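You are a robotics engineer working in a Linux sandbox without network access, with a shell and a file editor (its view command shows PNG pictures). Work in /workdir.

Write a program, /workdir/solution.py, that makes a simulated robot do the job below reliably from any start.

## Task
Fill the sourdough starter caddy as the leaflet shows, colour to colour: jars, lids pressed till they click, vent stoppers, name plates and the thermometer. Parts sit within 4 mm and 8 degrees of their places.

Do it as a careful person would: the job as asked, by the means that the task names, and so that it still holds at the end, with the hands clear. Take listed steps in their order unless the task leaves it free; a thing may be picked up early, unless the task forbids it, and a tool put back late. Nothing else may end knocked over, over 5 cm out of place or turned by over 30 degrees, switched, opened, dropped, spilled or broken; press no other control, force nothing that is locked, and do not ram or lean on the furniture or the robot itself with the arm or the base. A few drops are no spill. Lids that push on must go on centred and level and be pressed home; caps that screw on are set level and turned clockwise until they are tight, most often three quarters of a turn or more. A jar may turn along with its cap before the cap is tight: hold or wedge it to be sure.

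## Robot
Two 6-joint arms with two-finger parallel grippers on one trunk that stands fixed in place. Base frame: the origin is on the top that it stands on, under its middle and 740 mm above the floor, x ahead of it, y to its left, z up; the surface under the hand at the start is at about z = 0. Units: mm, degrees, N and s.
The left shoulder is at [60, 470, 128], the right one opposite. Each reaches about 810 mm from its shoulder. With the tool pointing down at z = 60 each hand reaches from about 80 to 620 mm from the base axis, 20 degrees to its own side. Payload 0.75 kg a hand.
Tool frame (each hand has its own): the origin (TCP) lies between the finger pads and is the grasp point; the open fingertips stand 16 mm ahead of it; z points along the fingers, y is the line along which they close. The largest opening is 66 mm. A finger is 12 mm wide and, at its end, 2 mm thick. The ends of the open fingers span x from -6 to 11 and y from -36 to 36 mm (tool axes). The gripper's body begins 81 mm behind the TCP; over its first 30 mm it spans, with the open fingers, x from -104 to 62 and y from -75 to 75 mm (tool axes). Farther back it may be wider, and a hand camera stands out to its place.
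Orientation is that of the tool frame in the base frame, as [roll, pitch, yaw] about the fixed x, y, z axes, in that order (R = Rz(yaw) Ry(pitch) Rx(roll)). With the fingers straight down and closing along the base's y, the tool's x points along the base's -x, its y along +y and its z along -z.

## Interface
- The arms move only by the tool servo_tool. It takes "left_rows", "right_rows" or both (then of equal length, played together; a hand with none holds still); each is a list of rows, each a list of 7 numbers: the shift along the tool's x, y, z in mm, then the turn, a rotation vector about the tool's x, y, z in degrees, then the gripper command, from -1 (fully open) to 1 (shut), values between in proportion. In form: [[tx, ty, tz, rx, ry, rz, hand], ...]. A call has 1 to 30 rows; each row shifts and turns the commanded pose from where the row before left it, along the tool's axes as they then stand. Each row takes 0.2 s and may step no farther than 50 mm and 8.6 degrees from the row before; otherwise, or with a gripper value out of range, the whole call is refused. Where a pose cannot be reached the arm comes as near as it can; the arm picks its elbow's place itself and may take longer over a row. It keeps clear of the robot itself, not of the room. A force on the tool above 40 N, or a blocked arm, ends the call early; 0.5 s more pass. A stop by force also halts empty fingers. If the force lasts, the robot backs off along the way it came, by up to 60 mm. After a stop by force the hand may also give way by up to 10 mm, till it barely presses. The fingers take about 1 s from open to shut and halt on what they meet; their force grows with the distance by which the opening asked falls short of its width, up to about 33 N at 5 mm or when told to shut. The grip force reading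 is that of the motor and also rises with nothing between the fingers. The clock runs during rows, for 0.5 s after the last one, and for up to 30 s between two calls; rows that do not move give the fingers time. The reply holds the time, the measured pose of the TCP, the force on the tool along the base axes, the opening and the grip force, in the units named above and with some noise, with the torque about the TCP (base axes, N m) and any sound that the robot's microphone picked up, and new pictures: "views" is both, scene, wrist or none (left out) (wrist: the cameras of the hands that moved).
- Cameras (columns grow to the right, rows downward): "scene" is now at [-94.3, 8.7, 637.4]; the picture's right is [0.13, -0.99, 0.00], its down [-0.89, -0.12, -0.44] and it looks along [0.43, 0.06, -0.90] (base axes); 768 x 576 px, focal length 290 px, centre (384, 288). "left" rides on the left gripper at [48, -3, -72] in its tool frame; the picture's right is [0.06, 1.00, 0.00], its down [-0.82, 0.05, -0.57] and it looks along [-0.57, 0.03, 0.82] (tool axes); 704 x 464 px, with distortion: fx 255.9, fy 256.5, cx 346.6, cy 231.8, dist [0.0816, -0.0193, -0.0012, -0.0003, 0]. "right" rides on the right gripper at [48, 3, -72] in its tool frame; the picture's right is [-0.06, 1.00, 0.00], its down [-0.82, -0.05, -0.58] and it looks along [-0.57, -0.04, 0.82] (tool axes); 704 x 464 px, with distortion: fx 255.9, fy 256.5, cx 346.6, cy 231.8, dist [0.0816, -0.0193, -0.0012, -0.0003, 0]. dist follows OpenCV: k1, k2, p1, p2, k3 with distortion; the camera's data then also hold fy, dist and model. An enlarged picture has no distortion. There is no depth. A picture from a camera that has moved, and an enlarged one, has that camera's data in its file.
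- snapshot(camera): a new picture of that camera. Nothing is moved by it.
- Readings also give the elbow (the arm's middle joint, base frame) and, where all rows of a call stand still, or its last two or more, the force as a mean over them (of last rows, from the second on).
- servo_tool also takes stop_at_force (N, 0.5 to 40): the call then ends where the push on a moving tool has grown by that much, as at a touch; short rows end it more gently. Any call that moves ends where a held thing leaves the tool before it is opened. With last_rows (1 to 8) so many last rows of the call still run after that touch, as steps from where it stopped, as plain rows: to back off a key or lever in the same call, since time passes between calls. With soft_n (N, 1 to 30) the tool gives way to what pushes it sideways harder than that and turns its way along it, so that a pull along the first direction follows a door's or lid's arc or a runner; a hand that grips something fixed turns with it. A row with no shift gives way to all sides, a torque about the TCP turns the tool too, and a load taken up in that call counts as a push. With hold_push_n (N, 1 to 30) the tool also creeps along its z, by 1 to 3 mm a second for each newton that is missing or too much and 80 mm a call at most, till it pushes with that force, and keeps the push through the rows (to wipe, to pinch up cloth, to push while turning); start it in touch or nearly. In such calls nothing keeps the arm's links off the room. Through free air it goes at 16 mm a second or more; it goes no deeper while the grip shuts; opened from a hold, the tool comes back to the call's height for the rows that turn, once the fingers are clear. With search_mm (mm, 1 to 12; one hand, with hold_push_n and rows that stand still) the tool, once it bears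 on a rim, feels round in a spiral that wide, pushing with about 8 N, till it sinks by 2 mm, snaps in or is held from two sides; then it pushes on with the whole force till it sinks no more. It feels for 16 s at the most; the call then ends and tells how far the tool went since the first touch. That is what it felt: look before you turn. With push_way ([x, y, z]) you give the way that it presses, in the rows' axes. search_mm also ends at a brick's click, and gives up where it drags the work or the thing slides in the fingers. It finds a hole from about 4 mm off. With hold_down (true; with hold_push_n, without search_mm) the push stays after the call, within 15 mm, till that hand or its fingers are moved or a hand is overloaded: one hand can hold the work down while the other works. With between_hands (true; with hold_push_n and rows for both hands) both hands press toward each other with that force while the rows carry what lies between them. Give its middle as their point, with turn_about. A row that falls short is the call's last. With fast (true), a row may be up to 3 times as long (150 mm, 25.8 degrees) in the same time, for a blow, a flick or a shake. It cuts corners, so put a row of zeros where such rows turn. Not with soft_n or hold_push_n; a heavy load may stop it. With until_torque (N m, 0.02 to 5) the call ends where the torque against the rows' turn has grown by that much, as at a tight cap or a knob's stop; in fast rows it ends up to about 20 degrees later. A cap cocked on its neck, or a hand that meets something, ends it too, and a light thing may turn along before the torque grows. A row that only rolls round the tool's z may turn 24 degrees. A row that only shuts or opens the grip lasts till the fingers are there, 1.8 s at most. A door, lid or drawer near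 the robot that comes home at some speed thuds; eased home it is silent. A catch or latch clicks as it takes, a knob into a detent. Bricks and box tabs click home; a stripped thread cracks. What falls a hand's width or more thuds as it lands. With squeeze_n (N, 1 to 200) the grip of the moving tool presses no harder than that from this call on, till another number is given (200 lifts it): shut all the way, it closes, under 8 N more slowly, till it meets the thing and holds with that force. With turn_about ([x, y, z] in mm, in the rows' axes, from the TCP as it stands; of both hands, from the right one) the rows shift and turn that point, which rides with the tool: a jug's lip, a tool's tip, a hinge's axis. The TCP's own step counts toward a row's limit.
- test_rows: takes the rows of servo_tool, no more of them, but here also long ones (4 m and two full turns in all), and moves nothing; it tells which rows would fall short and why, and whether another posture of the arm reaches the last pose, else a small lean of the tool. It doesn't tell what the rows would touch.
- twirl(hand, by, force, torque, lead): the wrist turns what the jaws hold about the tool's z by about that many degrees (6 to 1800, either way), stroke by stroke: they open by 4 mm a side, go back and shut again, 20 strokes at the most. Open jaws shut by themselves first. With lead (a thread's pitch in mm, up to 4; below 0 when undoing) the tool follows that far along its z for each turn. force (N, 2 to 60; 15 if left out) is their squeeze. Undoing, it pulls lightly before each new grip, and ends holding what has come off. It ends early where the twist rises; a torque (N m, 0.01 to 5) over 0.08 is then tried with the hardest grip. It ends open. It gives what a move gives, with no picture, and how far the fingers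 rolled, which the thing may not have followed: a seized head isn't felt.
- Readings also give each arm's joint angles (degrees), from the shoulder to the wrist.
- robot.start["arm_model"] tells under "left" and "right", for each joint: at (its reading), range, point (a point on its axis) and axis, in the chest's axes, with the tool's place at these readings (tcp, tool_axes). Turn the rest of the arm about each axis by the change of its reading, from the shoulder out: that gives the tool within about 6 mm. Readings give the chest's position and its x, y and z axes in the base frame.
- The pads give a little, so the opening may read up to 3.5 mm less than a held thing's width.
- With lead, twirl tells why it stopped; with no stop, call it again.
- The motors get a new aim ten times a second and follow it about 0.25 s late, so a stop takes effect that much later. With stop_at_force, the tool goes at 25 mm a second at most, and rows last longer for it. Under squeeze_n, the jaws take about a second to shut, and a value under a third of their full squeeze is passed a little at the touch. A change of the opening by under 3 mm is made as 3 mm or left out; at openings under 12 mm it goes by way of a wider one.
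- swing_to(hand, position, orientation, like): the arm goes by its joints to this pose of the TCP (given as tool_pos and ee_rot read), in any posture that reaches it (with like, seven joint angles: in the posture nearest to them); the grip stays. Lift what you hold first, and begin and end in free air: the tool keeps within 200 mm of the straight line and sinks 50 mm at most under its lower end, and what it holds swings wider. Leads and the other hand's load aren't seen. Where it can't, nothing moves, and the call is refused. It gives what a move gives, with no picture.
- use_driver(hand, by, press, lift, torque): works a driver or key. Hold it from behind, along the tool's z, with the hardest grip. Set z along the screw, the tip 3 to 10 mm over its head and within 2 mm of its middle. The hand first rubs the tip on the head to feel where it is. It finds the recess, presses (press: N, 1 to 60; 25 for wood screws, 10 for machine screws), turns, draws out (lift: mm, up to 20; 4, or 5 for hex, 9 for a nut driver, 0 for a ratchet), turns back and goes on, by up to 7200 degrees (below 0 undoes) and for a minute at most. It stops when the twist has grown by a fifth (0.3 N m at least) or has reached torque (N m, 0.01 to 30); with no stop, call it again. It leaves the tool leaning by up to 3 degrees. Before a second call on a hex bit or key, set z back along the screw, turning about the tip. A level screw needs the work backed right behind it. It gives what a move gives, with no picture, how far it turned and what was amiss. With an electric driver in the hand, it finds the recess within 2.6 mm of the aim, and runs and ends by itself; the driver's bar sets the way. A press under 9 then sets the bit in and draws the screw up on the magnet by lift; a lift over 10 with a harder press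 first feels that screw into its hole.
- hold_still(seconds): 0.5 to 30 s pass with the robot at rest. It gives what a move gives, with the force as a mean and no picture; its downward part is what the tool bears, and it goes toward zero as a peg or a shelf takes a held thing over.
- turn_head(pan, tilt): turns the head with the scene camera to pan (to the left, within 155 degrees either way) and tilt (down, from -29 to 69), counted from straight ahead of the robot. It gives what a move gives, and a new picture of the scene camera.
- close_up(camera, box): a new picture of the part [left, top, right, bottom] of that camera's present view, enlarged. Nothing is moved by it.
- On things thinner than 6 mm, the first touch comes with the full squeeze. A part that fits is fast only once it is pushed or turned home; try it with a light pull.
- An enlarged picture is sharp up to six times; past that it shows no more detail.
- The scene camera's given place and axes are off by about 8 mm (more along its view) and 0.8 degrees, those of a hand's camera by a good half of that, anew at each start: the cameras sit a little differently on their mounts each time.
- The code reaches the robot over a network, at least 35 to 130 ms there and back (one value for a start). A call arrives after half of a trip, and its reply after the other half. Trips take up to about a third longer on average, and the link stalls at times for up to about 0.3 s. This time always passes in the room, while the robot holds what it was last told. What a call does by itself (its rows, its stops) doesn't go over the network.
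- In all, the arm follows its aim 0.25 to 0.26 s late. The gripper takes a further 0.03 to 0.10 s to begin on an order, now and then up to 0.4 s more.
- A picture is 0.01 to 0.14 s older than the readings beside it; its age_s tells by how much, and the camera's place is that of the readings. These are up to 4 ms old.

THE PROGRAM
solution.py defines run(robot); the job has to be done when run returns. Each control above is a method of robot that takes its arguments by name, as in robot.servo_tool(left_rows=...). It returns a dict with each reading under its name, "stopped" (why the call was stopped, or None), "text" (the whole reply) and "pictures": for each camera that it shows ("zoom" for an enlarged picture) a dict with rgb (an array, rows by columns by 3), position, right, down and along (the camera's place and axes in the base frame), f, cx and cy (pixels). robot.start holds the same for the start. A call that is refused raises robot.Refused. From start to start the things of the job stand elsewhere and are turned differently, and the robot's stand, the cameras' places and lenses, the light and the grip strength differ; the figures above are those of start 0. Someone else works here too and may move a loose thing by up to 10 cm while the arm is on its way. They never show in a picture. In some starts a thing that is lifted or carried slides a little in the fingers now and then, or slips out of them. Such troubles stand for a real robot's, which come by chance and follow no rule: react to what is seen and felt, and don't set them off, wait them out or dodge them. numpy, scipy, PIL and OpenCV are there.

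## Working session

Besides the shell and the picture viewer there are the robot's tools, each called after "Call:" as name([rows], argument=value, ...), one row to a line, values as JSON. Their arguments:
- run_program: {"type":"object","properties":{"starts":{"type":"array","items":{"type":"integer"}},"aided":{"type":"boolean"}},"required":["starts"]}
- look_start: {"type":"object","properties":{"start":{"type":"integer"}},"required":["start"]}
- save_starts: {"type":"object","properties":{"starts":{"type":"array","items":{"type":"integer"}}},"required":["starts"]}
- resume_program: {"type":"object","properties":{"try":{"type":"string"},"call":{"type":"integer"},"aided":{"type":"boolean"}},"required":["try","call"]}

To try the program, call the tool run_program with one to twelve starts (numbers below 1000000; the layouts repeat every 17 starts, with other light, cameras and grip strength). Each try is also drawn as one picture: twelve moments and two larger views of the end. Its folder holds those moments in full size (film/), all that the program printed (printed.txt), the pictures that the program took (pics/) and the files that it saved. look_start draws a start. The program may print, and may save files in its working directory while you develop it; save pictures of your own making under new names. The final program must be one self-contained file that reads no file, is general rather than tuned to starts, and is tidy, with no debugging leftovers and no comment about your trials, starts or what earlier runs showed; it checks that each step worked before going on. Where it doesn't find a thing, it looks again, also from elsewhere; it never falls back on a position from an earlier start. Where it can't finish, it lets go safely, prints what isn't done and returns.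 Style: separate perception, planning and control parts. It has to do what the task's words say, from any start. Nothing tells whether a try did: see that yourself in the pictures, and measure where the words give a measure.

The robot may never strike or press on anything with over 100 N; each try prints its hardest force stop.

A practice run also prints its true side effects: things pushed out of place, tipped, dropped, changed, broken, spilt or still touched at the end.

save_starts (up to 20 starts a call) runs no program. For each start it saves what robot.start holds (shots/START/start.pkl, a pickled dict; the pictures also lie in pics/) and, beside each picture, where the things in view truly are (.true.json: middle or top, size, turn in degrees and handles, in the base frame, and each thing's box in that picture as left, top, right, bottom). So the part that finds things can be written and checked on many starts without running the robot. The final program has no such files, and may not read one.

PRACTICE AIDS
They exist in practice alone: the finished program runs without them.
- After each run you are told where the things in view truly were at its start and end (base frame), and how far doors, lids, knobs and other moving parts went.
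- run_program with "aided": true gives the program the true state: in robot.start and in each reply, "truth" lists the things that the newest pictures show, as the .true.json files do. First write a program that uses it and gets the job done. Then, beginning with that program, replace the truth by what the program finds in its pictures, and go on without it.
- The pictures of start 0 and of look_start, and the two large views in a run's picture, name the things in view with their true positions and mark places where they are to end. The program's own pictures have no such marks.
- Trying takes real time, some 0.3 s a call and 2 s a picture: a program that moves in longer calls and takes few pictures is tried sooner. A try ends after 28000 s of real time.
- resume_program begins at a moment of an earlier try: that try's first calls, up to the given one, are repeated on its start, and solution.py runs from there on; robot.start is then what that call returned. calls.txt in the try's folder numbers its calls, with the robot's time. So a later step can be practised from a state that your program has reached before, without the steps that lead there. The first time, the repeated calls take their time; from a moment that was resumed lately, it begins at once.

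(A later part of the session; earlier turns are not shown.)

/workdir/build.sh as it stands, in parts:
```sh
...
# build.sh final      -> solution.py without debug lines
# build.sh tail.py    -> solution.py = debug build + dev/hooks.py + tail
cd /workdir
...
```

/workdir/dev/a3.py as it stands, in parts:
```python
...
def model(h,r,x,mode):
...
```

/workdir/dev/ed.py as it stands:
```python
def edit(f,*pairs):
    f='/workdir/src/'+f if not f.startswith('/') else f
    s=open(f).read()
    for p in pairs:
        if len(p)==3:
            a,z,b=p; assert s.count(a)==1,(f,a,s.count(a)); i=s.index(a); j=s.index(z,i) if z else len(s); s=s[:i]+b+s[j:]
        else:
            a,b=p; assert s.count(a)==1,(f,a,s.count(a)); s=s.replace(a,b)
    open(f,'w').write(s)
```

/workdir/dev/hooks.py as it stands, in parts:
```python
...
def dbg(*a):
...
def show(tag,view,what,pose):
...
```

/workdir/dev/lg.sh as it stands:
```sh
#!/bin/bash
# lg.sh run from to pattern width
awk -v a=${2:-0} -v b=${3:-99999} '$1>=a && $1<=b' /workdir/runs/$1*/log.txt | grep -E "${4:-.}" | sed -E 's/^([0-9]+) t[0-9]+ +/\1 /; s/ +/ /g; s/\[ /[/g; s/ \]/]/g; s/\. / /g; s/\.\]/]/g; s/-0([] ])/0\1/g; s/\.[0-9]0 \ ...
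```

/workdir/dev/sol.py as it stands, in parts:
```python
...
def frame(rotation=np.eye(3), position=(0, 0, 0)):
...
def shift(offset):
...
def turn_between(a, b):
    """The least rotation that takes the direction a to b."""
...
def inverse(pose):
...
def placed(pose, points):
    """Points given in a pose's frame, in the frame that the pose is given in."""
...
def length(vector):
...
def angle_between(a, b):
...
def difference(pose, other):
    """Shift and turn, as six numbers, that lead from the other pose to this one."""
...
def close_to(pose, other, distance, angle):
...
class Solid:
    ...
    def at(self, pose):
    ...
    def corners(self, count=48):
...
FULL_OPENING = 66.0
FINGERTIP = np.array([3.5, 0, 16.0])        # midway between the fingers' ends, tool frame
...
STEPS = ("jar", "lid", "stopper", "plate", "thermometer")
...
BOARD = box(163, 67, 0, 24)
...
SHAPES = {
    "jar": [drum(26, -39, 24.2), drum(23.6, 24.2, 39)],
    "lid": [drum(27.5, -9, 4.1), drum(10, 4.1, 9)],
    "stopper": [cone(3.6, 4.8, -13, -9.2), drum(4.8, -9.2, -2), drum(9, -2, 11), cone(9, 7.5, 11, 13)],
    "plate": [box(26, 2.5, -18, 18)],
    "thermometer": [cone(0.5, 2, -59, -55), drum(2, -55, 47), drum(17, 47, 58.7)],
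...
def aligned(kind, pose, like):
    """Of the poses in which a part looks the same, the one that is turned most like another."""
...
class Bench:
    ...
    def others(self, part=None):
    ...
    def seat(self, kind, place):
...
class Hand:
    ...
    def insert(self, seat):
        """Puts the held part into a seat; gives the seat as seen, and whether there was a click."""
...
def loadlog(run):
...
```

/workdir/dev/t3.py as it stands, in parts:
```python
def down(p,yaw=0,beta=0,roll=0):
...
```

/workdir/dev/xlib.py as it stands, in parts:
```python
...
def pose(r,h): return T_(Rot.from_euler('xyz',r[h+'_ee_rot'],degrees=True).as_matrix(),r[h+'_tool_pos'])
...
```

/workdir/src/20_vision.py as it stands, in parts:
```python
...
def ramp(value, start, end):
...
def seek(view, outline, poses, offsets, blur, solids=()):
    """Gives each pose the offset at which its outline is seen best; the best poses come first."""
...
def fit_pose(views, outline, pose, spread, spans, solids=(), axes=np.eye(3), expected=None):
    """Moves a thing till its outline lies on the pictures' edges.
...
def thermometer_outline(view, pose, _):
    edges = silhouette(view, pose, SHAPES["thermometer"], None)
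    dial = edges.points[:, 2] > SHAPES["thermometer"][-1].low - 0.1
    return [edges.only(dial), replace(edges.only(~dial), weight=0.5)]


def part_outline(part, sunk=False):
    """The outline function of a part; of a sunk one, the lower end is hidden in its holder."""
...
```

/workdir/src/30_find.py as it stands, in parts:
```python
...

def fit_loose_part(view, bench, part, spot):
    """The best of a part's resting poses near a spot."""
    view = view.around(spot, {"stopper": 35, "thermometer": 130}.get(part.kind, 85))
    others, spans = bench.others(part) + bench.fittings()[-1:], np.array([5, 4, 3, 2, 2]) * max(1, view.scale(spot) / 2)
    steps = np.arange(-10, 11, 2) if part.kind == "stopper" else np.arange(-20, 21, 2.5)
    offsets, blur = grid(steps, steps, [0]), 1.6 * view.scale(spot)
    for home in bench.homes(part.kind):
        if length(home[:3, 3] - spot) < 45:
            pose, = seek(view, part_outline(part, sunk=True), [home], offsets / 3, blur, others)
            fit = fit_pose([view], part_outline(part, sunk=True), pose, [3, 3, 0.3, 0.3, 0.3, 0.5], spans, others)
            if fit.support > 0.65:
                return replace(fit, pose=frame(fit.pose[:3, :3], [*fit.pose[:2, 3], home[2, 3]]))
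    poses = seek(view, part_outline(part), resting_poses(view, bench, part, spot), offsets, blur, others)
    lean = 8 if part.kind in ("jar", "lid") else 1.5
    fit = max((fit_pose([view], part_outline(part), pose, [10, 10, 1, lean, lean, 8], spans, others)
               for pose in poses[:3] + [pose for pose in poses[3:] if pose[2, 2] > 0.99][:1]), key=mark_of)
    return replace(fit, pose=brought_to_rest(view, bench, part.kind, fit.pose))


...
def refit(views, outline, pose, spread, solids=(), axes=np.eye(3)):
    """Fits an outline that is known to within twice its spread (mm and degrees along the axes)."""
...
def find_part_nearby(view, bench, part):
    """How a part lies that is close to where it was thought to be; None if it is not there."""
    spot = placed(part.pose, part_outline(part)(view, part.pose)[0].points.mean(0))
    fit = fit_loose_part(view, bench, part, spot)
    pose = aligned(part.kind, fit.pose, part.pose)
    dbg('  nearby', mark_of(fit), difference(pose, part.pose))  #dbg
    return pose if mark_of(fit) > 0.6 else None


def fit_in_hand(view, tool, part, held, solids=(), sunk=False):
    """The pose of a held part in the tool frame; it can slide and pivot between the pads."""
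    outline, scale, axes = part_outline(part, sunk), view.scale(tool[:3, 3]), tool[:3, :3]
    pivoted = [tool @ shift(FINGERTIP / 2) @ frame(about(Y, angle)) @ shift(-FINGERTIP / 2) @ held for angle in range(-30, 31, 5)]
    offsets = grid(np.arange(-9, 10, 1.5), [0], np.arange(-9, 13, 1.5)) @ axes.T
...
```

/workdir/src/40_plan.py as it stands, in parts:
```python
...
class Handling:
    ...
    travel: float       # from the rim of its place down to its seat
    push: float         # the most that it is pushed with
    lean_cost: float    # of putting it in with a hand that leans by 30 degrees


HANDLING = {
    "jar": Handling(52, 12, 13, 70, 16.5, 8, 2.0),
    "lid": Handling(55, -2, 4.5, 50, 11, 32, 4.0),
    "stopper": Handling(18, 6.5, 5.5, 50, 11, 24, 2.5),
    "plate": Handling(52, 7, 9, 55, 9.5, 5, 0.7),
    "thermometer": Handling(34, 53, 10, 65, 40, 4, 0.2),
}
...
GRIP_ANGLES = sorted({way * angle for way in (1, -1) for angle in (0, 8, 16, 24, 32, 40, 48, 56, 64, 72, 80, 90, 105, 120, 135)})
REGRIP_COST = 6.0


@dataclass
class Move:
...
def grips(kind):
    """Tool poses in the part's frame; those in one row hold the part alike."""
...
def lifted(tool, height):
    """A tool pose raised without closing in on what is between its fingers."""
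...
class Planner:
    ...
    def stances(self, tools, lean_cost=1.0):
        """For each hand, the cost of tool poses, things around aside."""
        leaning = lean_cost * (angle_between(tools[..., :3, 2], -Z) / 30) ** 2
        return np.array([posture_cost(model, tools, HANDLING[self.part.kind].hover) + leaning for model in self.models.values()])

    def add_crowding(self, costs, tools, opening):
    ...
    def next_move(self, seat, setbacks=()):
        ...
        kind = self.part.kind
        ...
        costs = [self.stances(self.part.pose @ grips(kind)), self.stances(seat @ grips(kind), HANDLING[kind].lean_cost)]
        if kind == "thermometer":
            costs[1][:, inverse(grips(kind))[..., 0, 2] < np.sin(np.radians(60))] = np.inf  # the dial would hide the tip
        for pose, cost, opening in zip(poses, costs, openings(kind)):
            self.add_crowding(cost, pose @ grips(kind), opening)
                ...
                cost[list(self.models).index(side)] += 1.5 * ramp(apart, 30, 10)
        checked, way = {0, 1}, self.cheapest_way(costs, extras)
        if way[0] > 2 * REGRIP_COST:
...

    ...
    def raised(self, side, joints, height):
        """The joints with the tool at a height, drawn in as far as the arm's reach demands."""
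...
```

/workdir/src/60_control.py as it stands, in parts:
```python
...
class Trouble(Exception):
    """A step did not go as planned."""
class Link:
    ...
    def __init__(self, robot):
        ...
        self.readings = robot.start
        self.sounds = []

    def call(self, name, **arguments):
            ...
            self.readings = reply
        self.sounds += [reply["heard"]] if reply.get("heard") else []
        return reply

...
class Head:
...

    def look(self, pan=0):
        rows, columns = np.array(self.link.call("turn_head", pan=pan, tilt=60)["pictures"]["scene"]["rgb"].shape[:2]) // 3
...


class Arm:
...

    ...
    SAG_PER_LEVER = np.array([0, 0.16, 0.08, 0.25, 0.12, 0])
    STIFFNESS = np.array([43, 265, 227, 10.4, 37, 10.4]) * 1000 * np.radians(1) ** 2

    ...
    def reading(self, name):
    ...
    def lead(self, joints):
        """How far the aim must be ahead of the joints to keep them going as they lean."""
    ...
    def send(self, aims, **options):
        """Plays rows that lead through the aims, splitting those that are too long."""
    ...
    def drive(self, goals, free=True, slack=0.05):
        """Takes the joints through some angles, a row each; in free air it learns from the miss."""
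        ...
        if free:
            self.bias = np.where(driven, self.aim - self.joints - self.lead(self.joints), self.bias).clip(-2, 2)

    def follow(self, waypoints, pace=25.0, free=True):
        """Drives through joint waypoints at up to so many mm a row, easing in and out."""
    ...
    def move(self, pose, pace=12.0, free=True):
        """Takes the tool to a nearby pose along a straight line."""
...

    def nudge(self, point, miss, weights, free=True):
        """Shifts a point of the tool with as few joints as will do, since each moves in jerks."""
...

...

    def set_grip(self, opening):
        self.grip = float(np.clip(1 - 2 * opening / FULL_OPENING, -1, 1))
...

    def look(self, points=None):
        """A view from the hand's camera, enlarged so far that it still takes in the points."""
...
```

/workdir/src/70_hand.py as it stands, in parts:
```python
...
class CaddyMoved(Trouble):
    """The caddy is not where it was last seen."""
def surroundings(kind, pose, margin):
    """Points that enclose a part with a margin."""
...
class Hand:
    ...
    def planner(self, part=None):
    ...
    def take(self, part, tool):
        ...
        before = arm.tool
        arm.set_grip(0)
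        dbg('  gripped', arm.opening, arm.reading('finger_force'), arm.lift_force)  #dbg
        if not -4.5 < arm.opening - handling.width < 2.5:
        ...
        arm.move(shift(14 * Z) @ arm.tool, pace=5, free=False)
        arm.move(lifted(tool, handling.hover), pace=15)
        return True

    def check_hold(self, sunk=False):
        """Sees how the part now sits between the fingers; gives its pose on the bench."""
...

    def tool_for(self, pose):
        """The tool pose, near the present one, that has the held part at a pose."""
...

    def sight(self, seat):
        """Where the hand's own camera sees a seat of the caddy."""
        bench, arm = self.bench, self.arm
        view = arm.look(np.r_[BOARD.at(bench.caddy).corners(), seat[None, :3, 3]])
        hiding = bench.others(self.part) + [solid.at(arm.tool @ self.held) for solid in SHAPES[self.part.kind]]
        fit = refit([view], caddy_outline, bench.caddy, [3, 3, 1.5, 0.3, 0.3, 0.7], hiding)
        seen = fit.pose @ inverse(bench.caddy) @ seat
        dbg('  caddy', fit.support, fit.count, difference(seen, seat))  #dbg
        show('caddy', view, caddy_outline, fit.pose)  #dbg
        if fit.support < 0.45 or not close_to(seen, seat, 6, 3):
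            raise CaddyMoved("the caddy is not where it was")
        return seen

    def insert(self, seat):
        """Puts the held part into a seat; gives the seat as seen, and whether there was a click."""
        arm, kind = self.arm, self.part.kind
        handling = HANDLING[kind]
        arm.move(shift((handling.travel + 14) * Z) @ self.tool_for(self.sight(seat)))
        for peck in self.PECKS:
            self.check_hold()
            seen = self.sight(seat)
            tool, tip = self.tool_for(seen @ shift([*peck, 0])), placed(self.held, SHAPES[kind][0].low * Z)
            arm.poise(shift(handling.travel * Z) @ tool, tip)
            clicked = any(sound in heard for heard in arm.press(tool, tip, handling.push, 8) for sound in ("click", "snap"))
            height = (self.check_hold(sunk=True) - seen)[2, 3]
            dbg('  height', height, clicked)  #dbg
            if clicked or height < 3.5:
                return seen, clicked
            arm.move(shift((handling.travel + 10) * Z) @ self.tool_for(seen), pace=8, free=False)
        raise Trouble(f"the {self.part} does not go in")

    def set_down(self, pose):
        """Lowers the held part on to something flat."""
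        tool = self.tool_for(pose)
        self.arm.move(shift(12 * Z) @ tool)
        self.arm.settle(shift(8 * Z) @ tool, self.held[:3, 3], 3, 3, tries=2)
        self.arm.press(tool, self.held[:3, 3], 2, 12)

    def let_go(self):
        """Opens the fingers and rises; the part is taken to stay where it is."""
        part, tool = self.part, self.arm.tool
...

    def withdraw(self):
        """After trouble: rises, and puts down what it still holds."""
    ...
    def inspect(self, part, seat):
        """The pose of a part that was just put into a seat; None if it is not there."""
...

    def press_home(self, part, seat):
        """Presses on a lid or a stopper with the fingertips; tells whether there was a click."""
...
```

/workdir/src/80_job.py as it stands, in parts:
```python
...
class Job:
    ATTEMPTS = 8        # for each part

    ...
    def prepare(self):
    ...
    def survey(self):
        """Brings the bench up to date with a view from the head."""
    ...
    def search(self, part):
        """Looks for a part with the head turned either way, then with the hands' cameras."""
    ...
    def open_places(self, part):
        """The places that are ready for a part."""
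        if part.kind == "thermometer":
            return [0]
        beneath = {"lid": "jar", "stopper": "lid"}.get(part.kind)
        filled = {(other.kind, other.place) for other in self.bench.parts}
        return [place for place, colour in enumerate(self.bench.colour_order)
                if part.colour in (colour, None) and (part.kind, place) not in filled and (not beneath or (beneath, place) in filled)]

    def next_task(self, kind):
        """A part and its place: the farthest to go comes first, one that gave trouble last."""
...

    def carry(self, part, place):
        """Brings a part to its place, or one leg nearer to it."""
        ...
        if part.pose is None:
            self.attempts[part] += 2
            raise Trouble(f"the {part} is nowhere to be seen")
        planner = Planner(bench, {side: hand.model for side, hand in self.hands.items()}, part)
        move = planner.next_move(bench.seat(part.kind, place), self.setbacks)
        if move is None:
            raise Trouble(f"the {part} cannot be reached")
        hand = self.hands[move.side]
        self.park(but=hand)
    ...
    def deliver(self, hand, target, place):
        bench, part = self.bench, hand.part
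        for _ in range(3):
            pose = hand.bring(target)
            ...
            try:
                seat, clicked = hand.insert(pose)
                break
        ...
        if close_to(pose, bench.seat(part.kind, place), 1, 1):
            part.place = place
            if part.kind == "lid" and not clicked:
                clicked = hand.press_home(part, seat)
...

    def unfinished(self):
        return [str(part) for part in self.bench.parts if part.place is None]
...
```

View /workdir/runs/016_start103/o/a.png

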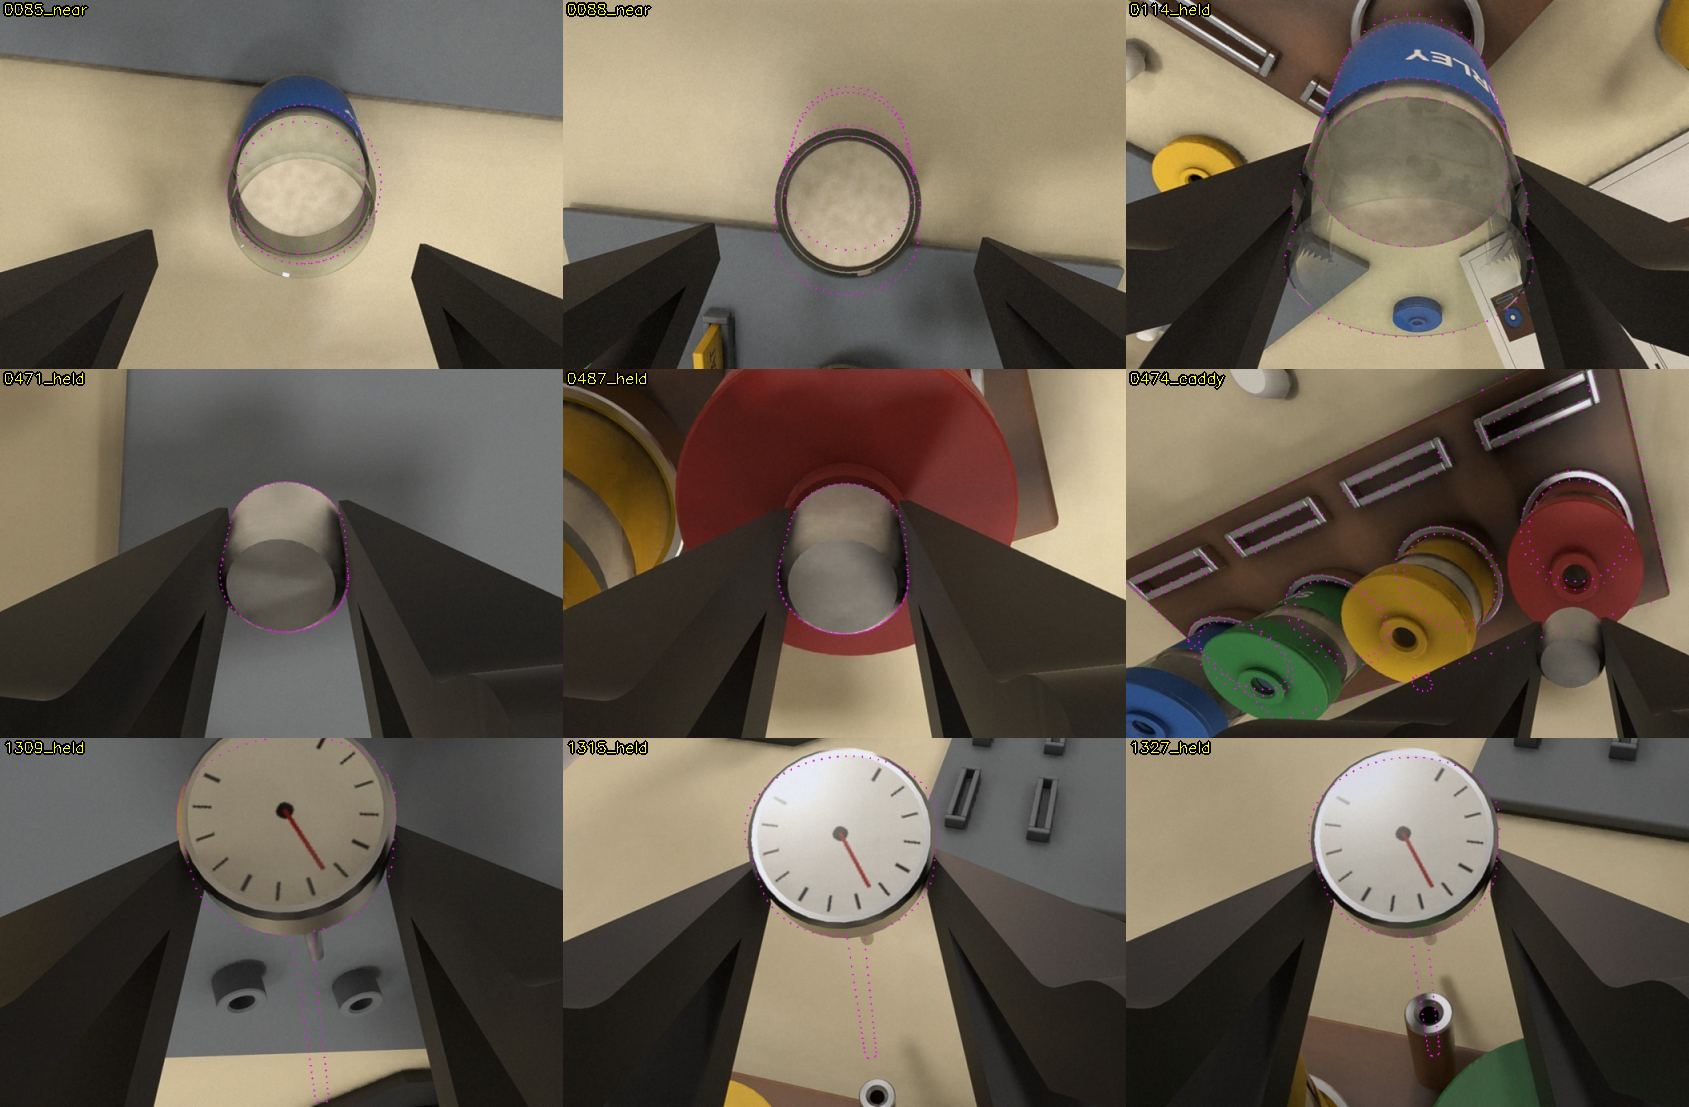

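```bash
cd /workdir; dev/lg.sh 016_start100 0 2000 'TASK|TROUB|  caddy|put' | tail -22; python3 - <<'E'
import sys; sys.path.insert(0,'dev')
from sol import *
for i,(n,kw,r) in enumerate(loadlog('runs/016_start100')):
    if 'out of reach' in r['text']: print(i,r['text'][:330], r['right_joint angles'])
E
ls runs/016_start100/o | grep caddy.jpg | tail -4
```

```text
532 TASK stopper 0
543 put 4.42 True
547 caddy 0.89 33 [-0.2 -1 -0.7 0 0 -0.2]
550 caddy 0.87 49 [0 -0.2 -1.1 -0.1 0 0]
565 caddy 0.85 56 [0 -0.6 -1 -0.1 0 0]
588 caddy 0.86 61 [0.2 -1 -1.2 -0.1 0 0]
611 caddy 0.86 70 [0.2 -0.4 -1.1 -0.1 0 0.2]
632 caddy 0.86 70 [0.1 -0.6 -1 -0.1 0 0.2]
654 caddy 0.87 67 [-0.4 -2.2 -1.1 0 0 0.1]
660 TROUBLE the arm fell short
662 put 2.20 False
686 TASK stopper 0
697 put 6.59 True
701 put 5.85 True
704 caddy 0.00 0 [0 0 0 0 0 0]
717 put 6.03 True
720 caddy 0.00 0 [0 0 0 0 0 0]
733 put 4.98 True
736 caddy 0.00 0 [0 0 0 0 0 0]
748 TROUBLE the caddy cannot be made out
758 TASK stopper 0
761 TROUBLE the stopper is not where it was
660 clock: 697.1
left_tool_pos: [301.2, 429.5, 317.0]
left_ee_rot: [179.9, -0.6, -180.0]
left_contact_force: [-0.6, -0.3, -0.8]
left_torque: [-0.02, -0.01, -0.03]
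left_width: 60.0
left_finger_force: 0.1
left_joint angles: [9.5, -18.9, 0.0, 92.3, 0.1, 107.2, 9.4]
left_elbow: [19.8, 476.9, 430.9]
right_tool_pos: [255.8, 103.1, 123.4]
 [71.9, 57.7, 0.0, 16.3, -2.3, 96.9, 3.0]
0654_caddy.jpg
0704_caddy.jpg
0720_caddy.jpg
0736_caddy.jpg
```

```bash
cd /workdir; dev/lg.sh 016_start100 654 705 . 150; cd runs/016_start100/o; python3 /workdir/mont.py /workdir/v/a.png 3 0.6 0654_caddy.jpg 0697_held.jpg 0704_caddy.jpg
```

```text
654 caddy 0.87 67 [-0.4 -2.2 -1.1 0 0 0.1]
660 TROUBLE the arm fell short
662 in hand 0.34 14 [0.8 0.2 -1.5 0.1 1.5 0] w 16.50 T[-0.4 -1.9 -4.2] tilt 0/44
662 put 2.20 False
664 in hand 0.27 11 [-3.6 0.1 -4.1 0.1 7.5 0] w 16.50 T[-1.7 0.1 -0.4] tilt 6/45
667 settle 2 .. [0.1 -3.2 -0.4] [0.9 0.1 -0.1]
672 press 4.1/4N -1.0/4N -5.5/4N -6.5/11N [-0.8, -1.1, 11.2][0.8 2.7 -6.5 0.9 0 -0.2] [] eased -6.5/1N
686 survey caddy 0.90 218 [-0.3 0 0 0 0 0]
686 survey jr 0.71/40 jy 0.82/40 jg 0.61/36 jb 0.59/35 lr 0.99/106 ly 0.99/111 lg 0.99/111 lb 0.99/101 pr 1.00/70 py 1.00/70 pg 1.00/71 pb 1.00/70 s 1
686 None [('sto', 0.99, [390.0, -418.0]), ('sto', 0.63, [223.0, 192.0]), ('sto', 0.54, [203.0, 6.0])]
686 bench jr=0 jy=1 jg=2 jb=3 lr=0 ly=1 lg=2 lb=3 pr(234,268,28/0) py(284,371,28/0) pg(229,368,28/0) pb(290,271,28/0) s(460,-285,13/0) s(486,-355,13/0
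686 TASK stopper 0
686 plan stopper 16.89 [(1, [248.0, 109.0], 'R', -48)]
689 nearby 1 [-2 1.9 -0.2 0.2 0.5 -4]
691 second look 0.94 [0.2 0.1 2.5 -0.3 1.5 0.5] T[-3 -0.7 2.5] tilt 88/90
692 settle 1 .. [1.3 1.3 0.1] [-0.2 0.7 0.3]
693 settle 0 [-0.5 -0.9 -0.9] [-0.1 -0.6 -0.2]
694 gripped 16.50 29.70 1.70
697 in hand 1.00 45 [-0.8 -0.1 1.1 0 5.6 0] w 16.50 T[-2.9 -0.5 1.1] tilt 95/91
697 put 6.59 True
700 in hand 0.46 22 [1.3 0 -2.6 0.1 -9.9 -0.1] w 16.50 T[-0.2 -1.6 2.6] tilt 10/4
701 in hand 0.61 28 [1.3 -0.1 -1.9 0 2.8 0] w 16.50 T[-1.9 -2.4 2.5] tilt 8/4
701 put 5.85 True
703 in hand 0.51 25 [-0.5 -0.1 2.7 -0.1 4.8 0.1] w 16.50 T[0.5 -1.3 1.6] tilt 5/4
704 caddy 0.00 0 [0 0 0 0 0 0]
```

View /workdir/v/a.png

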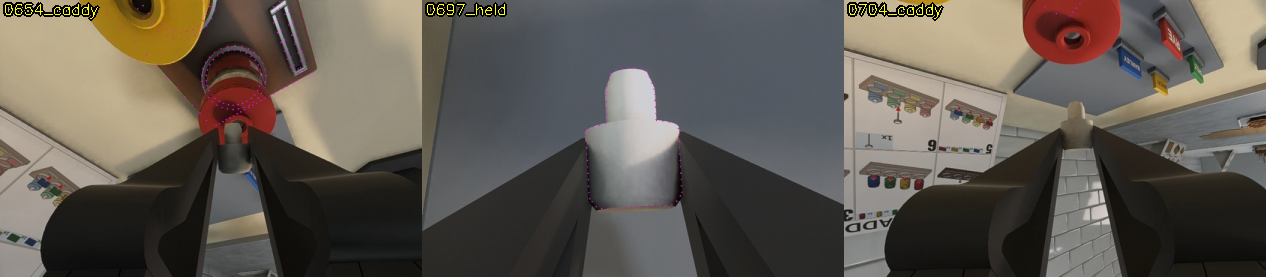

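```bash
cd /workdir/dev; python3 - <<'E'
from ed import edit
edit('60_control.py',
('self.bias).clip(-2, 2)','self.bias).clip(-1, 1)'),
('''    def nudge(self''','''    def set_grip(''','''    def nudge(self, slopes, miss):
        """Makes up a miss with as few joints as will do, since each moves in jerks."""
        best = (np.inf, None)
        for count in (1, 2, 3):
            for chosen in map(list, itertools.combinations(range(5), count)):
                part = slopes[:, chosen]
                step = np.linalg.solve(part.T @ part + 0.2 * np.eye(count), part.T @ miss)
                jerk = np.where(np.sign(step) == self.lean[chosen], 1, 1.5) * self.JERK[chosen]
                cost = length(part @ step - miss) ** 2 + ((part * jerk) ** 2).sum() + 0.2 * step @ step
                best = min(best, (cost, np.eye(6)[:, chosen] @ step), key=lambda option: option[0])
        self.drive([self.joints + best[1]], slack=1e-3)

    def settle(self, pose, point, sideways, upward, tries=10, slant=Z):
        """Brings a point of the tool to where the pose has it, along and across an upward slant."""
        measure = np.linalg.inv(np.c_[X, Y, slant])
        weights = np.diag([1, 1, min(1, 1.5 * sideways / upward)])
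        log = []  #dbg
        for attempt in range(tries):
            miss = measure @ (placed(pose, point) - placed(self.tool, point))
            log.append(str(miss))  #dbg
            askew = length(difference(pose, self.tool)[3:]) > 1.8
            if length(miss[:2]) < sideways * (1 + attempt / 10) and abs(miss[2]) < upward and not askew:
                break
            if askew or length(miss[:2]) > 4 or abs(miss[2]) > 10:
                self.move(pose, pace=6)
            else:
                miss[2] *= abs(miss[2]) > 0.8 * upward
                self.nudge(weights @ measure @ self.model.slopes(self.joints, point), weights @ miss)
        dbg('  settle', len(log) - 1, ' '.join(log), difference(self.tool, pose)[3:])  #dbg

    def height_over(self, pose, point):
        return (placed(self.tool, point) - placed(pose, point))[2]

    def thread(self, pose, point):
        """Lets a point of the tool sink through its place in the pose, by the shoulder alone."""
        joints = self.model.joints(pose)
        slopes = self.model.slopes(joints, point)
        rise = np.eye(6)[1] / slopes[2, 1]
        self.settle(self.model.tool(joints + 6 * rise), point, 0.5, 2.5, slant=slopes @ rise)
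        height = self.height_over(pose, point)
        if variant():  #dbg
            old = self.lead(self.joints); self.lean[[2, 4]] *= 0.3; self.aim0 = self.aim + self.lead(self.joints) - old  #dbg
            self.lean[1] = 1; g = (self.joints + self.bias + self.lead(self.joints))[1]  #dbg
            self.send([np.where(np.eye(6)[1], g - share * (height + 3) * rise, self.aim0) for share in (0.4, 0.7, 1)])  #dbg
            dbg('  poised', np.linalg.inv(np.c_[X, Y, slopes @ rise]) @ (placed(self.tool, point) - placed(pose, point)), self.lift_force); return  #dbg
        self.drive([self.joints - share * (height + 3) * rise for share in (0.4, 0.7, 1)], free=False)
        dbg('  poised', np.linalg.inv(np.c_[X, Y, slopes @ rise]) @ (placed(self.tool, point) - placed(pose, point)), self.lift_force)  #dbg

    def lower(self, pose, point, force, overshoot):
        """Lowers a point of the tool toward a pose, and a little beyond, till it bears on something."""
        aimed = height = self.height_over(pose, point)
        log = []  #dbg
        while height > -overshoot and height - aimed < 14:
            aimed -= np.clip(aimed / 2, 3.5, 10)
            self.move(shift(aimed * Z) @ pose, pace=5, free=False)
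            before, height = height, self.height_over(pose, point)
            log.append('%.1f/%.0fN' % (height, self.lift_force))  #dbg
            if self.lift_force > (force if before - height < 1.5 else force + 7):
                break
        dbg('  lower', *log, difference(self.tool, pose))  #dbg
        return height

    def push(self, joints, point, force):
        """Aims so far beyond some joint angles that a point of the tool pushes straight down."""
        self.lean = np.zeros(6)
        aim = joints + self.lead(joints) - self.model.slopes(joints, point)[2] * force / self.STIFFNESS
        self.send(np.linspace(self.aim, aim, 3)[1:])

    def press_till_click(self, point, force):
        """Presses harder and harder, from a touch, till something is heard or the force is reached."""
        joints, effort, heard = self.joints, 12, self.link.clicks
        log = []  #dbg
        while self.link.clicks == heard and (missing := force - self.lift_force) > 2 and effort < 1.5 * force:
            effort += min(0.7 * missing, 6)
            joints[1] = self.joints[1]
            self.push(joints, point, effort)
            log.append('e%.0f:%s' % (effort, self.reading("contact_force")))  #dbg
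        dbg('  press', *log, self.link.clicks - heard)  #dbg
        self.push(self.joints, point, 12)

'''),
('''    def set_grip(self, opening):''','''    def look(''','''    def set_grip(self, opening, squeeze=200):
        self.grip = float(np.clip(1 - 2 * opening / FULL_OPENING, -1, 1))
        self.send([self.aim], squeeze_n=squeeze)

'''),
('''    STIFFNESS =''','''    JERK = np.array([0.04, 0.1, 0.1, 0.14, 0.1, 0.1])
    STIFFNESS ='''),
('self.sounds = []','self.clicks = 0'),
('''        self.sounds += [reply["heard"]] if reply.get("heard") else []
''','''        self.clicks += any(sound in str(reply.get("heard")) for sound in ("click", "snap"))
        if reply.get("heard"): dbg('  HEARD', reply["heard"])  #dbg
'''))
edit('40_plan.py',
('''    push: float         # the most that it is pushed with''','''    touch: float        # the force by which it is known to have come to rest'''),
('16.5, 8, 2.0','16.5, 12, 2.0'),('11, 32, 4.0','11, 8, 4.0'),('11, 24, 2.5','11, 8, 1.5'),('9.5, 5, 0.7','9.5, 7, 0.7'),('65, 40, 4, 0.2','65, 40, 6, 2.0'),
('''REGRIP_COST = 6.0
''','''REGRIP_COST = 6.0
LID_PRESS = 33.0
DANGLING_SQUEEZE, DANGLING_RISE = 3.5, 125.0
'''),
('''        leaning = lean_cost * (angle_between(tools[..., :3, 2], -Z) / 30) ** 2
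''','''        leaning = lean_cost * (angle_between(tools[..., :3, 2], -Z) / 30) ** 2
        leaning += 3 * ramp(tools[..., 2, 0], -0.3, -0.8)      # the camera would look past the work
'''),
('''            costs[1][:, inverse(grips(kind))''','''        for pose, cost, opening in zip''','''            # It is taken with its stem on the camera's side, and swings down to hang from the fingers.
            costs[0][:, np.array(GRIP_ANGLES) > 0] = np.inf
            costs[1][:, np.array(GRIP_ANGLES) != -8] = np.inf
'''),
('''        checked, way = {0, 1}''','''        if kind == "thermometer":
            costs[1][:] = costs[1].min(1, keepdims=True)
        checked, way = {0, 1}'''))
edit('30_find.py',
('''def fit_loose_part(view, bench, part, spot):
    """The best of a part's resting poses near a spot."""''','''def fit_loose_part(view, bench, part, spot, guesses=()):
    """The best of a part's resting poses near a spot, and of some guesses."""'''),
('''    lean = 8 if part.kind in''','''    return replace(fit, pose=brought''','''    poses = poses[:3] + [pose for pose in poses[3:] if pose[2, 2] > 0.99][:1]
    poses += seek(view, part_outline(part), guesses, offsets, blur, others)
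    lean = 8 if part.kind in ("jar", "lid") else 1.5
    fit = max((fit_pose([view], part_outline(part), pose, [10, 10, 1, lean, lean, 8], spans, others) for pose in poses), key=mark_of)
'''),
('fit = fit_loose_part(view, bench, part, spot)\n','fit = fit_loose_part(view, bench, part, spot, [part.pose])\n'),
('range(-30, 31, 5)]','range(-60, 61, 6)]'))
edit('20_vision.py',('SHAPES["thermometer"], None)','SHAPES["thermometer"], None, count=260)'))
edit('70_hand.py',
('''        arm.set_grip(0)
''','''        arm.set_grip(0, DANGLING_SQUEEZE if part.kind == "thermometer" else 200)
'''),
('''        arm.move(lifted(tool, handling.hover), pace=15)
''','''        if part.kind == "thermometer":
            self.dangle(tool)
        else:
            arm.move(lifted(tool, handling.hover), pace=15)
'''),
('''    def check_hold(''','''    def dangle(self, tool):
        """Lifts the loosely held thermometer by its dial till it hangs, and then holds it fast."""
        self.arm.follow([self.planner().raised(self.arm.side, self.arm.joints, tool[2, 3] + share * DANGLING_RISE)
                         for share in (0.3, 0.6, 1)], pace=8)
        self.arm.send([self.arm.aim] * 5)
        self.arm.set_grip(0)
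        dial = placed(self.held, HANDLING["thermometer"].height * Z)
        upward = self.arm.tool[2, :3] * [1, 0, 1]
        self.held = shift(dial) @ frame(turn_between(self.held[:3, 2], upward)) @ shift(-dial) @ self.held

    def check_hold('''),
('''    def sight(self''','''    def let_go(''','''    def sight(self, seat):
        """Where the hand's own camera sees a seat: by the lid that it lies in, else by the caddy."""
        bench, arm = self.bench, self.arm
        hiding = [solid.at(arm.tool @ self.held) for solid in SHAPES[self.part.kind]]
        if self.part.kind == "stopper":
            lid = min((part for part in bench.parts if part.kind == "lid" and part.place is not None),
                      key=lambda part: length((part.pose - seat)[:3, 3]))
            landmark, outline, view = lid.pose, part_outline(lid), arm.look(surroundings("lid", lid.pose, 12))
        else:
            landmark, outline, view = bench.caddy, caddy_outline, arm.look(BOARD.at(bench.caddy).corners())
            hiding += bench.others(self.part)
        fit = refit([view], outline, landmark, [3, 3, 1.5, 0.3, 0.3, 0.7], hiding)
        seen = fit.pose @ inverse(landmark) @ seat
        dbg('  caddy', fit.support, fit.count, difference(seen, seat))  #dbg
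        show('caddy', view, outline, fit.pose)  #dbg
        if fit.support < 0.5 or not close_to(seen, seat, 7, 3):
            raise CaddyMoved("the caddy is not where it was")
        return seen

    def insert(self, seat):
        """Puts the held part into a seat, and gives the seat as it was seen."""
        arm, kind = self.arm, self.part.kind
        handling, heard = HANDLING[kind], arm.link.clicks
        arm.move(shift((handling.travel + 12) * Z) @ self.tool_for(self.sight(seat)))
        for peck in self.PECKS:
            self.check_hold()
            seen = self.sight(seat)
            tool, tip = self.tool_for(seen @ shift([*peck, 0])), placed(self.held, SHAPES[kind][0].low * Z)
            arm.thread(shift(handling.travel * Z) @ tool, tip)
            arm.lower(tool, tip, handling.touch, 5)
            if kind == "lid" and arm.link.clicks == heard:
                arm.press_till_click(tip, LID_PRESS)
            reached = self.check_hold(sunk=True)
            arm.push(arm.joints, tip, 3)
            dbg('  height', difference(reached, aligned(kind, seen, reached)))  #dbg
            if arm.link.clicks > heard or close_to(reached, aligned(kind, seen, reached), 6, 10):
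                return seen
            arm.move(shift((handling.travel + 12) * Z) @ tool, pace=8, free=False)
        raise Trouble(f"the {self.part} does not go in")

    def set_down(self, pose):
        """Lowers the held part on to something flat."""
        arm, tool, middle = self.arm, self.tool_for(pose), self.held[:3, 3]
        arm.move(shift(12 * Z) @ tool)
        arm.settle(shift(8 * Z) @ tool, middle, 3, 4, tries=2)
        arm.lower(tool, middle, 7, 12)
        arm.push(arm.joints, middle, 2)

'''),
('''    def press_home(''',None,'''    def press_home(self, seat):
        """Presses on a lid with the fingertips, on either side of its vent."""
        arm = self.arm
        tool = frame(arm.tool[:3, :3], placed(seat, SHAPES["lid"][0].high * Z)) @ shift(-FINGERTIP)
        arm.set_grip(30)
        arm.settle(shift(16 * Z) @ tool, FINGERTIP, 1, 3)
        arm.lower(tool, FINGERTIP, 8, 8)
        arm.press_till_click(FINGERTIP, LID_PRESS)
        arm.move(shift(35 * Z) @ tool, free=False)
        arm.set_grip(FULL_OPENING)

'''))
edit('80_job.py',
('ATTEMPTS = 8 ','ATTEMPTS = 12'),
('''    def next_task(''','''    def carry(''','''    def next_task(self):
        """A part and its place; within a step the farthest to go comes first, a troublesome one last."""
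        def urgency(task):
            part, place = task
            apart = 0 if part.pose is None else length((self.bench.seat(part.kind, place) - part.pose)[:2, 3])
            return -STEPS.index(part.kind), -(self.attempts[part] // 4), self.attempts[part] % 4 > 0, apart

        return max(((part, place) for part in self.bench.parts if part.place is None and self.attempts[part] < self.ATTEMPTS
                    for place in self.open_places(part)), key=urgency, default=None)

'''),
('''            self.attempts[part] += 2
''','''            self.attempts[part] += 3
'''),
('''        if move is None:
''','''        if move is None:
            self.attempts[part] += 3
'''),
('''        bench, part = self.bench, hand.part
''','''        bench, part, heard = self.bench, hand.part, self.link.clicks
'''),
('seat, clicked = hand.insert(pose)','seat = hand.insert(pose)'),
('''            part.place = place
''','''    def unfinished(''','''            if part.kind == "lid" and self.link.clicks == heard:
                hand.press_home(seat)
            found = hand.inspect(part, seat)
            if found is None:
                part.place = place
                self.survey()
            elif self.link.clicks > heard or (part.kind != "lid" and close_to(found, aligned(part.kind, seat, found), 6, 7)):
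                part.place = place
            else:
                part.pose = found

    def recover(self):
        """Frees the hands, gently, and sees what has changed."""
        for hand in self.hands.values():
            if hand.part or not hand.parked:
                hand.withdraw()
        self.survey()

    def do(self):
        """Works through the steps, with a look at the whole bench after each."""
        self.prepare()
        step = STEPS[0]
        while task := self.next_task():
            self.attempts[task[0]] += 1
            if skip(task[0]): continue  #dbg
            dbg('TASK', *task)  #dbg
            try:
                self.carry(*task)
            except Trouble as trouble:
                print(f"{task[0]}: {trouble}")
                dbg('TROUBLE', trouble)  #dbg
                self.recover()
            following = self.next_task()
            if not following or following[0].kind != task[0].kind:
                self.survey()

'''),('        step = STEPS[0]\n',''))
open('hooks.py','a').write('''
def start_no():
    import re; m=re.search(r'start(\\d+)',os.getcwd()); return int(m[1]) if m else 0
def variant(): return start_no()%2
def skip(part): return start_no()>=900000 and part.kind!='thermometer'
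''')
E
cd ..; ./build.sh dev/none.py; python3 -c "import solution"; python3 -c "print([(n,n%17) for n in (900001,900002,900003)])"
```

```text
[(900001, 4), (900002, 5), (900003, 6)]
```

Call:
run_program(starts=[900001,900002,900003], aided=true)

```text
start 900001: the program ran to its end; ended at 129 s after 147 calls; force stops 1, the hardest at 46 N; side effects: none; picture: runs/018_start900001/film.png
truly, at the start (base frame, mm): starter caddy middle [342.0, -45.0, 32.0], turned -92.0 degrees; rye starter jar middle [479.0, 348.0, 49.0], turned -22.0 degrees; vent stopper middle [408.0, -395.0, 23.0], turned 6.0 degrees; rye name plate middle [217.0, 253.0, 28.0], turned -92.0 degrees; wheat starter jar middle [184.0, 152.0, 44.0], turned -105.0 degrees; vent stopper middle [250.0, -243.0, 9.0], turned 140.0 degrees; wheat name plate middle [276.0, 350.0, 28.0], turned -92.0 degrees; spelt starter jar middle [79.0, 289.0, 39.0], turned 69.0 degrees; vent stopper middle [440.0, -549.0, 13.0], turned 35.0 degrees; spelt name plate middle [221.0, 353.0, 28.0], turned -92.0 degrees; barley starter jar middle [155.0, -84.0, 39.0], turned 110.0 degrees; vent stopper middle [153.0, -364.0, 13.0], turned -99.0 degrees; barley name plate middle [272.0, 250.0, 28.0], turned -92.0 degrees; dial thermometer middle [301.0, -594.0, 10.0], turned -116.0 degrees; red jar lid middle [218.0, -345.0, 19.0], turned -149.0 degrees; yellow jar lid middle [564.0, -341.0, 9.0], turned 50.0 degrees
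truly, at the end (base frame, mm): starter caddy middle [342.0, -45.0, 32.0], turned -92.0 degrees; rye starter jar middle [479.0, 348.0, 49.0], turned -22.0 degrees; vent stopper middle [408.0, -395.0, 23.0], turned 6.0 degrees; rye name plate middle [217.0, 253.0, 28.0], turned -92.0 degrees; wheat starter jar middle [184.0, 152.0, 44.0], turned -105.0 degrees; vent stopper middle [250.0, -243.0, 9.0], turned 140.0 degrees; wheat name plate middle [276.0, 350.0, 28.0], turned -92.0 degrees; spelt starter jar middle [79.0, 289.0, 39.0], turned 69.0 degrees; vent stopper middle [440.0, -549.0, 13.0], turned 35.0 degrees; spelt name plate middle [221.0, 353.0, 28.0], turned -92.0 degrees; barley starter jar middle [155.0, -84.0, 39.0], turned 110.0 degrees; vent stopper middle [153.0, -364.0, 13.0], turned -99.0 degrees; barley name plate middle [272.0, 250.0, 28.0], turned -92.0 degrees; dial thermometer middle [301.0, -594.0, 10.0], turned -116.0 degrees; red jar lid middle [218.0, -345.0, 19.0], turned -149.0 degrees; yellow jar lid middle [564.0, -341.0, 9.0], turned 50.0 degrees
thermometer: stopped in row 1 (right hand): the force on the tool passed its limit at 46 N (the readings are from after the stop); the commanded pose is now the measured one
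thermometer: the thermometer cannot be reached
thermometer: the thermometer cannot be reached
thermometer: the thermometer cannot be reached
Not done: red jar, yellow jar, green jar, blue jar, red lid, yellow lid, green lid, blue lid, red plate, yellow plate, green plate, blue plate, stopper, stopper, stopper, stopper, thermometer

start 900002: the program ran to its end; ended at 162 s after 159 calls; force stops 0; side effects: none; picture: runs/018_start900002/film.png
truly, at the start (base frame, mm): starter caddy middle [235.0, 135.0, 32.0], turned 162.0 degrees; rye starter jar middle [401.0, 587.0, 49.0], turned -177.0 degrees; vent stopper middle [550.0, -5.0, 13.0], turned 7.0 degrees; rye name plate middle [281.0, 408.0, 28.0], turned -86.0 degrees; wheat starter jar middle [626.0, 510.0, 39.0], turned -36.0 degrees; vent stopper middle [295.0, -222.0, 23.0], turned 35.0 degrees; wheat name plate middle [329.0, 511.0, 28.0], turned -86.0 degrees; spelt starter jar middle [483.0, 264.0, 39.0], turned -155.0 degrees; vent stopper middle [221.0, -362.0, 13.0], turned 68.0 degrees; spelt name plate middle [274.0, 507.0, 28.0], turned -86.0 degrees; barley starter jar middle [395.0, 415.0, 49.0], turned 29.0 degrees; vent stopper middle [533.0, -176.0, 13.0], turned -17.0 degrees; barley name plate middle [336.0, 412.0, 28.0], turned -86.0 degrees; dial thermometer middle [250.0, -119.0, 25.0], turned 115.0 degrees; red jar lid middle [567.0, -249.0, 9.0], turned 165.0 degrees; yellow jar lid middle [370.0, -95.0, 19.0], turned -121.0 degrees
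truly, at the end (base frame, mm): starter caddy middle [235.0, 135.0, 32.0], turned 162.0 degrees; rye starter jar middle [401.0, 587.0, 49.0], turned -177.0 degrees; vent stopper middle [550.0, -5.0, 13.0], turned 7.0 degrees; rye name plate middle [281.0, 408.0, 28.0], turned -86.0 degrees; wheat starter jar middle [626.0, 510.0, 39.0], turned -36.0 degrees; vent stopper middle [295.0, -222.0, 23.0], turned 35.0 degrees; wheat name plate middle [329.0, 511.0, 28.0], turned -86.0 degrees; spelt starter jar middle [483.0, 264.0, 39.0], turned -155.0 degrees; vent stopper middle [221.0, -362.0, 13.0], turned 68.0 degrees; spelt name plate middle [274.0, 507.0, 28.0], turned -86.0 degrees; barley starter jar middle [395.0, 415.0, 49.0], turned 29.0 degrees; vent stopper middle [533.0, -176.0, 13.0], turned -17.0 degrees; barley name plate middle [336.0, 412.0, 28.0], turned -86.0 degrees; dial thermometer middle [152.0, 161.0, 38.0], turned 169.0 degrees; red jar lid middle [567.0, -249.0, 9.0], turned 165.0 degrees; yellow jar lid middle [370.0, -95.0, 19.0], turned -121.0 degrees
Not done: red jar, yellow jar, green jar, blue jar, red lid, yellow lid, green lid, blue lid, red plate, yellow plate, green plate, blue plate, stopper, stopper, stopper, stopper

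start 900003: the program ran to its end; ended at 354 s after 313 calls; force stops 0; side effects: none; picture: runs/018_start900003/film.png
truly, at the start (base frame, mm): starter caddy middle [244.0, -34.0, 32.0], turned -7.0 degrees; rye starter jar middle [292.0, 199.0, 49.0], turned -169.0 degrees; vent stopper middle [443.0, -291.0, 23.0], turned -126.0 degrees; rye name plate middle [158.0, 211.0, 28.0], turned -92.0 degrees; wheat starter jar middle [393.0, 376.0, 49.0], turned -129.0 degrees; vent stopper middle [242.0, -571.0, 13.0], turned -40.0 degrees; wheat name plate middle [216.0, 310.0, 28.0], turned -92.0 degrees; spelt starter jar middle [689.0, 163.0, 39.0], turned -61.0 degrees; vent stopper middle [400.0, -361.0, 23.0], turned -161.0 degrees; spelt name plate middle [161.0, 311.0, 28.0], turned -92.0 degrees; barley starter jar middle [460.0, 27.0, 39.0], turned -100.0 degrees; vent stopper middle [370.0, -224.0, 13.0], turned -72.0 degrees; barley name plate middle [213.0, 210.0, 28.0], turned -92.0 degrees; dial thermometer middle [332.0, -381.0, 20.0], turned -179.0 degrees; red jar lid middle [403.0, -434.0, 19.0], turned 59.0 degrees; yellow jar lid middle [137.0, -244.0, 9.0], turned -21.0 degrees
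truly, at the end (base frame, mm): starter caddy middle [244.0, -34.0, 32.0], turned -7.0 degrees; rye starter jar middle [292.0, 199.0, 49.0], turned -169.0 degrees; vent stopper middle [443.0, -291.0, 23.0], turned -126.0 degrees; rye name plate middle [158.0, 211.0, 28.0], turned -92.0 degrees; wheat starter jar middle [393.0, 376.0, 49.0], turned -129.0 degrees; vent stopper middle [242.0, -571.0, 13.0], turned -40.0 degrees; wheat name plate middle [216.0, 310.0, 28.0], turned -92.0 degrees; spelt starter jar middle [689.0, 163.0, 39.0], turned -61.0 degrees; vent stopper middle [399.0, -361.0, 23.0], turned -161.0 degrees; spelt name plate middle [161.0, 311.0, 28.0], turned -92.0 degrees; barley starter jar middle [460.0, 27.0, 39.0], turned -100.0 degrees; vent stopper middle [370.0, -224.0, 13.0], turned -72.0 degrees; barley name plate middle [213.0, 210.0, 28.0], turned -92.0 degrees; dial thermometer middle [208.0, 132.0, 15.0], turned -18.0 degrees; red jar lid middle [403.0, -434.0, 19.0], turned 59.0 degrees; yellow jar lid middle [137.0, -244.0, 9.0], turned -21.0 degrees
thermometer: the fingers missed the thermometer
thermometer: the fingers missed the thermometer
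thermometer: stopped in row 1 (right hand): the held thing left the tool; the commanded pose is now the measured one
thermometer: the thermometer is not where it was
thermometer: the fingers missed the thermometer
Not done: red jar, yellow jar, green jar, blue jar, red lid, yellow lid, green lid, blue lid, red plate, yellow plate, green plate, blue plate, stopper, stopper, stopper, stopper, thermometer
```

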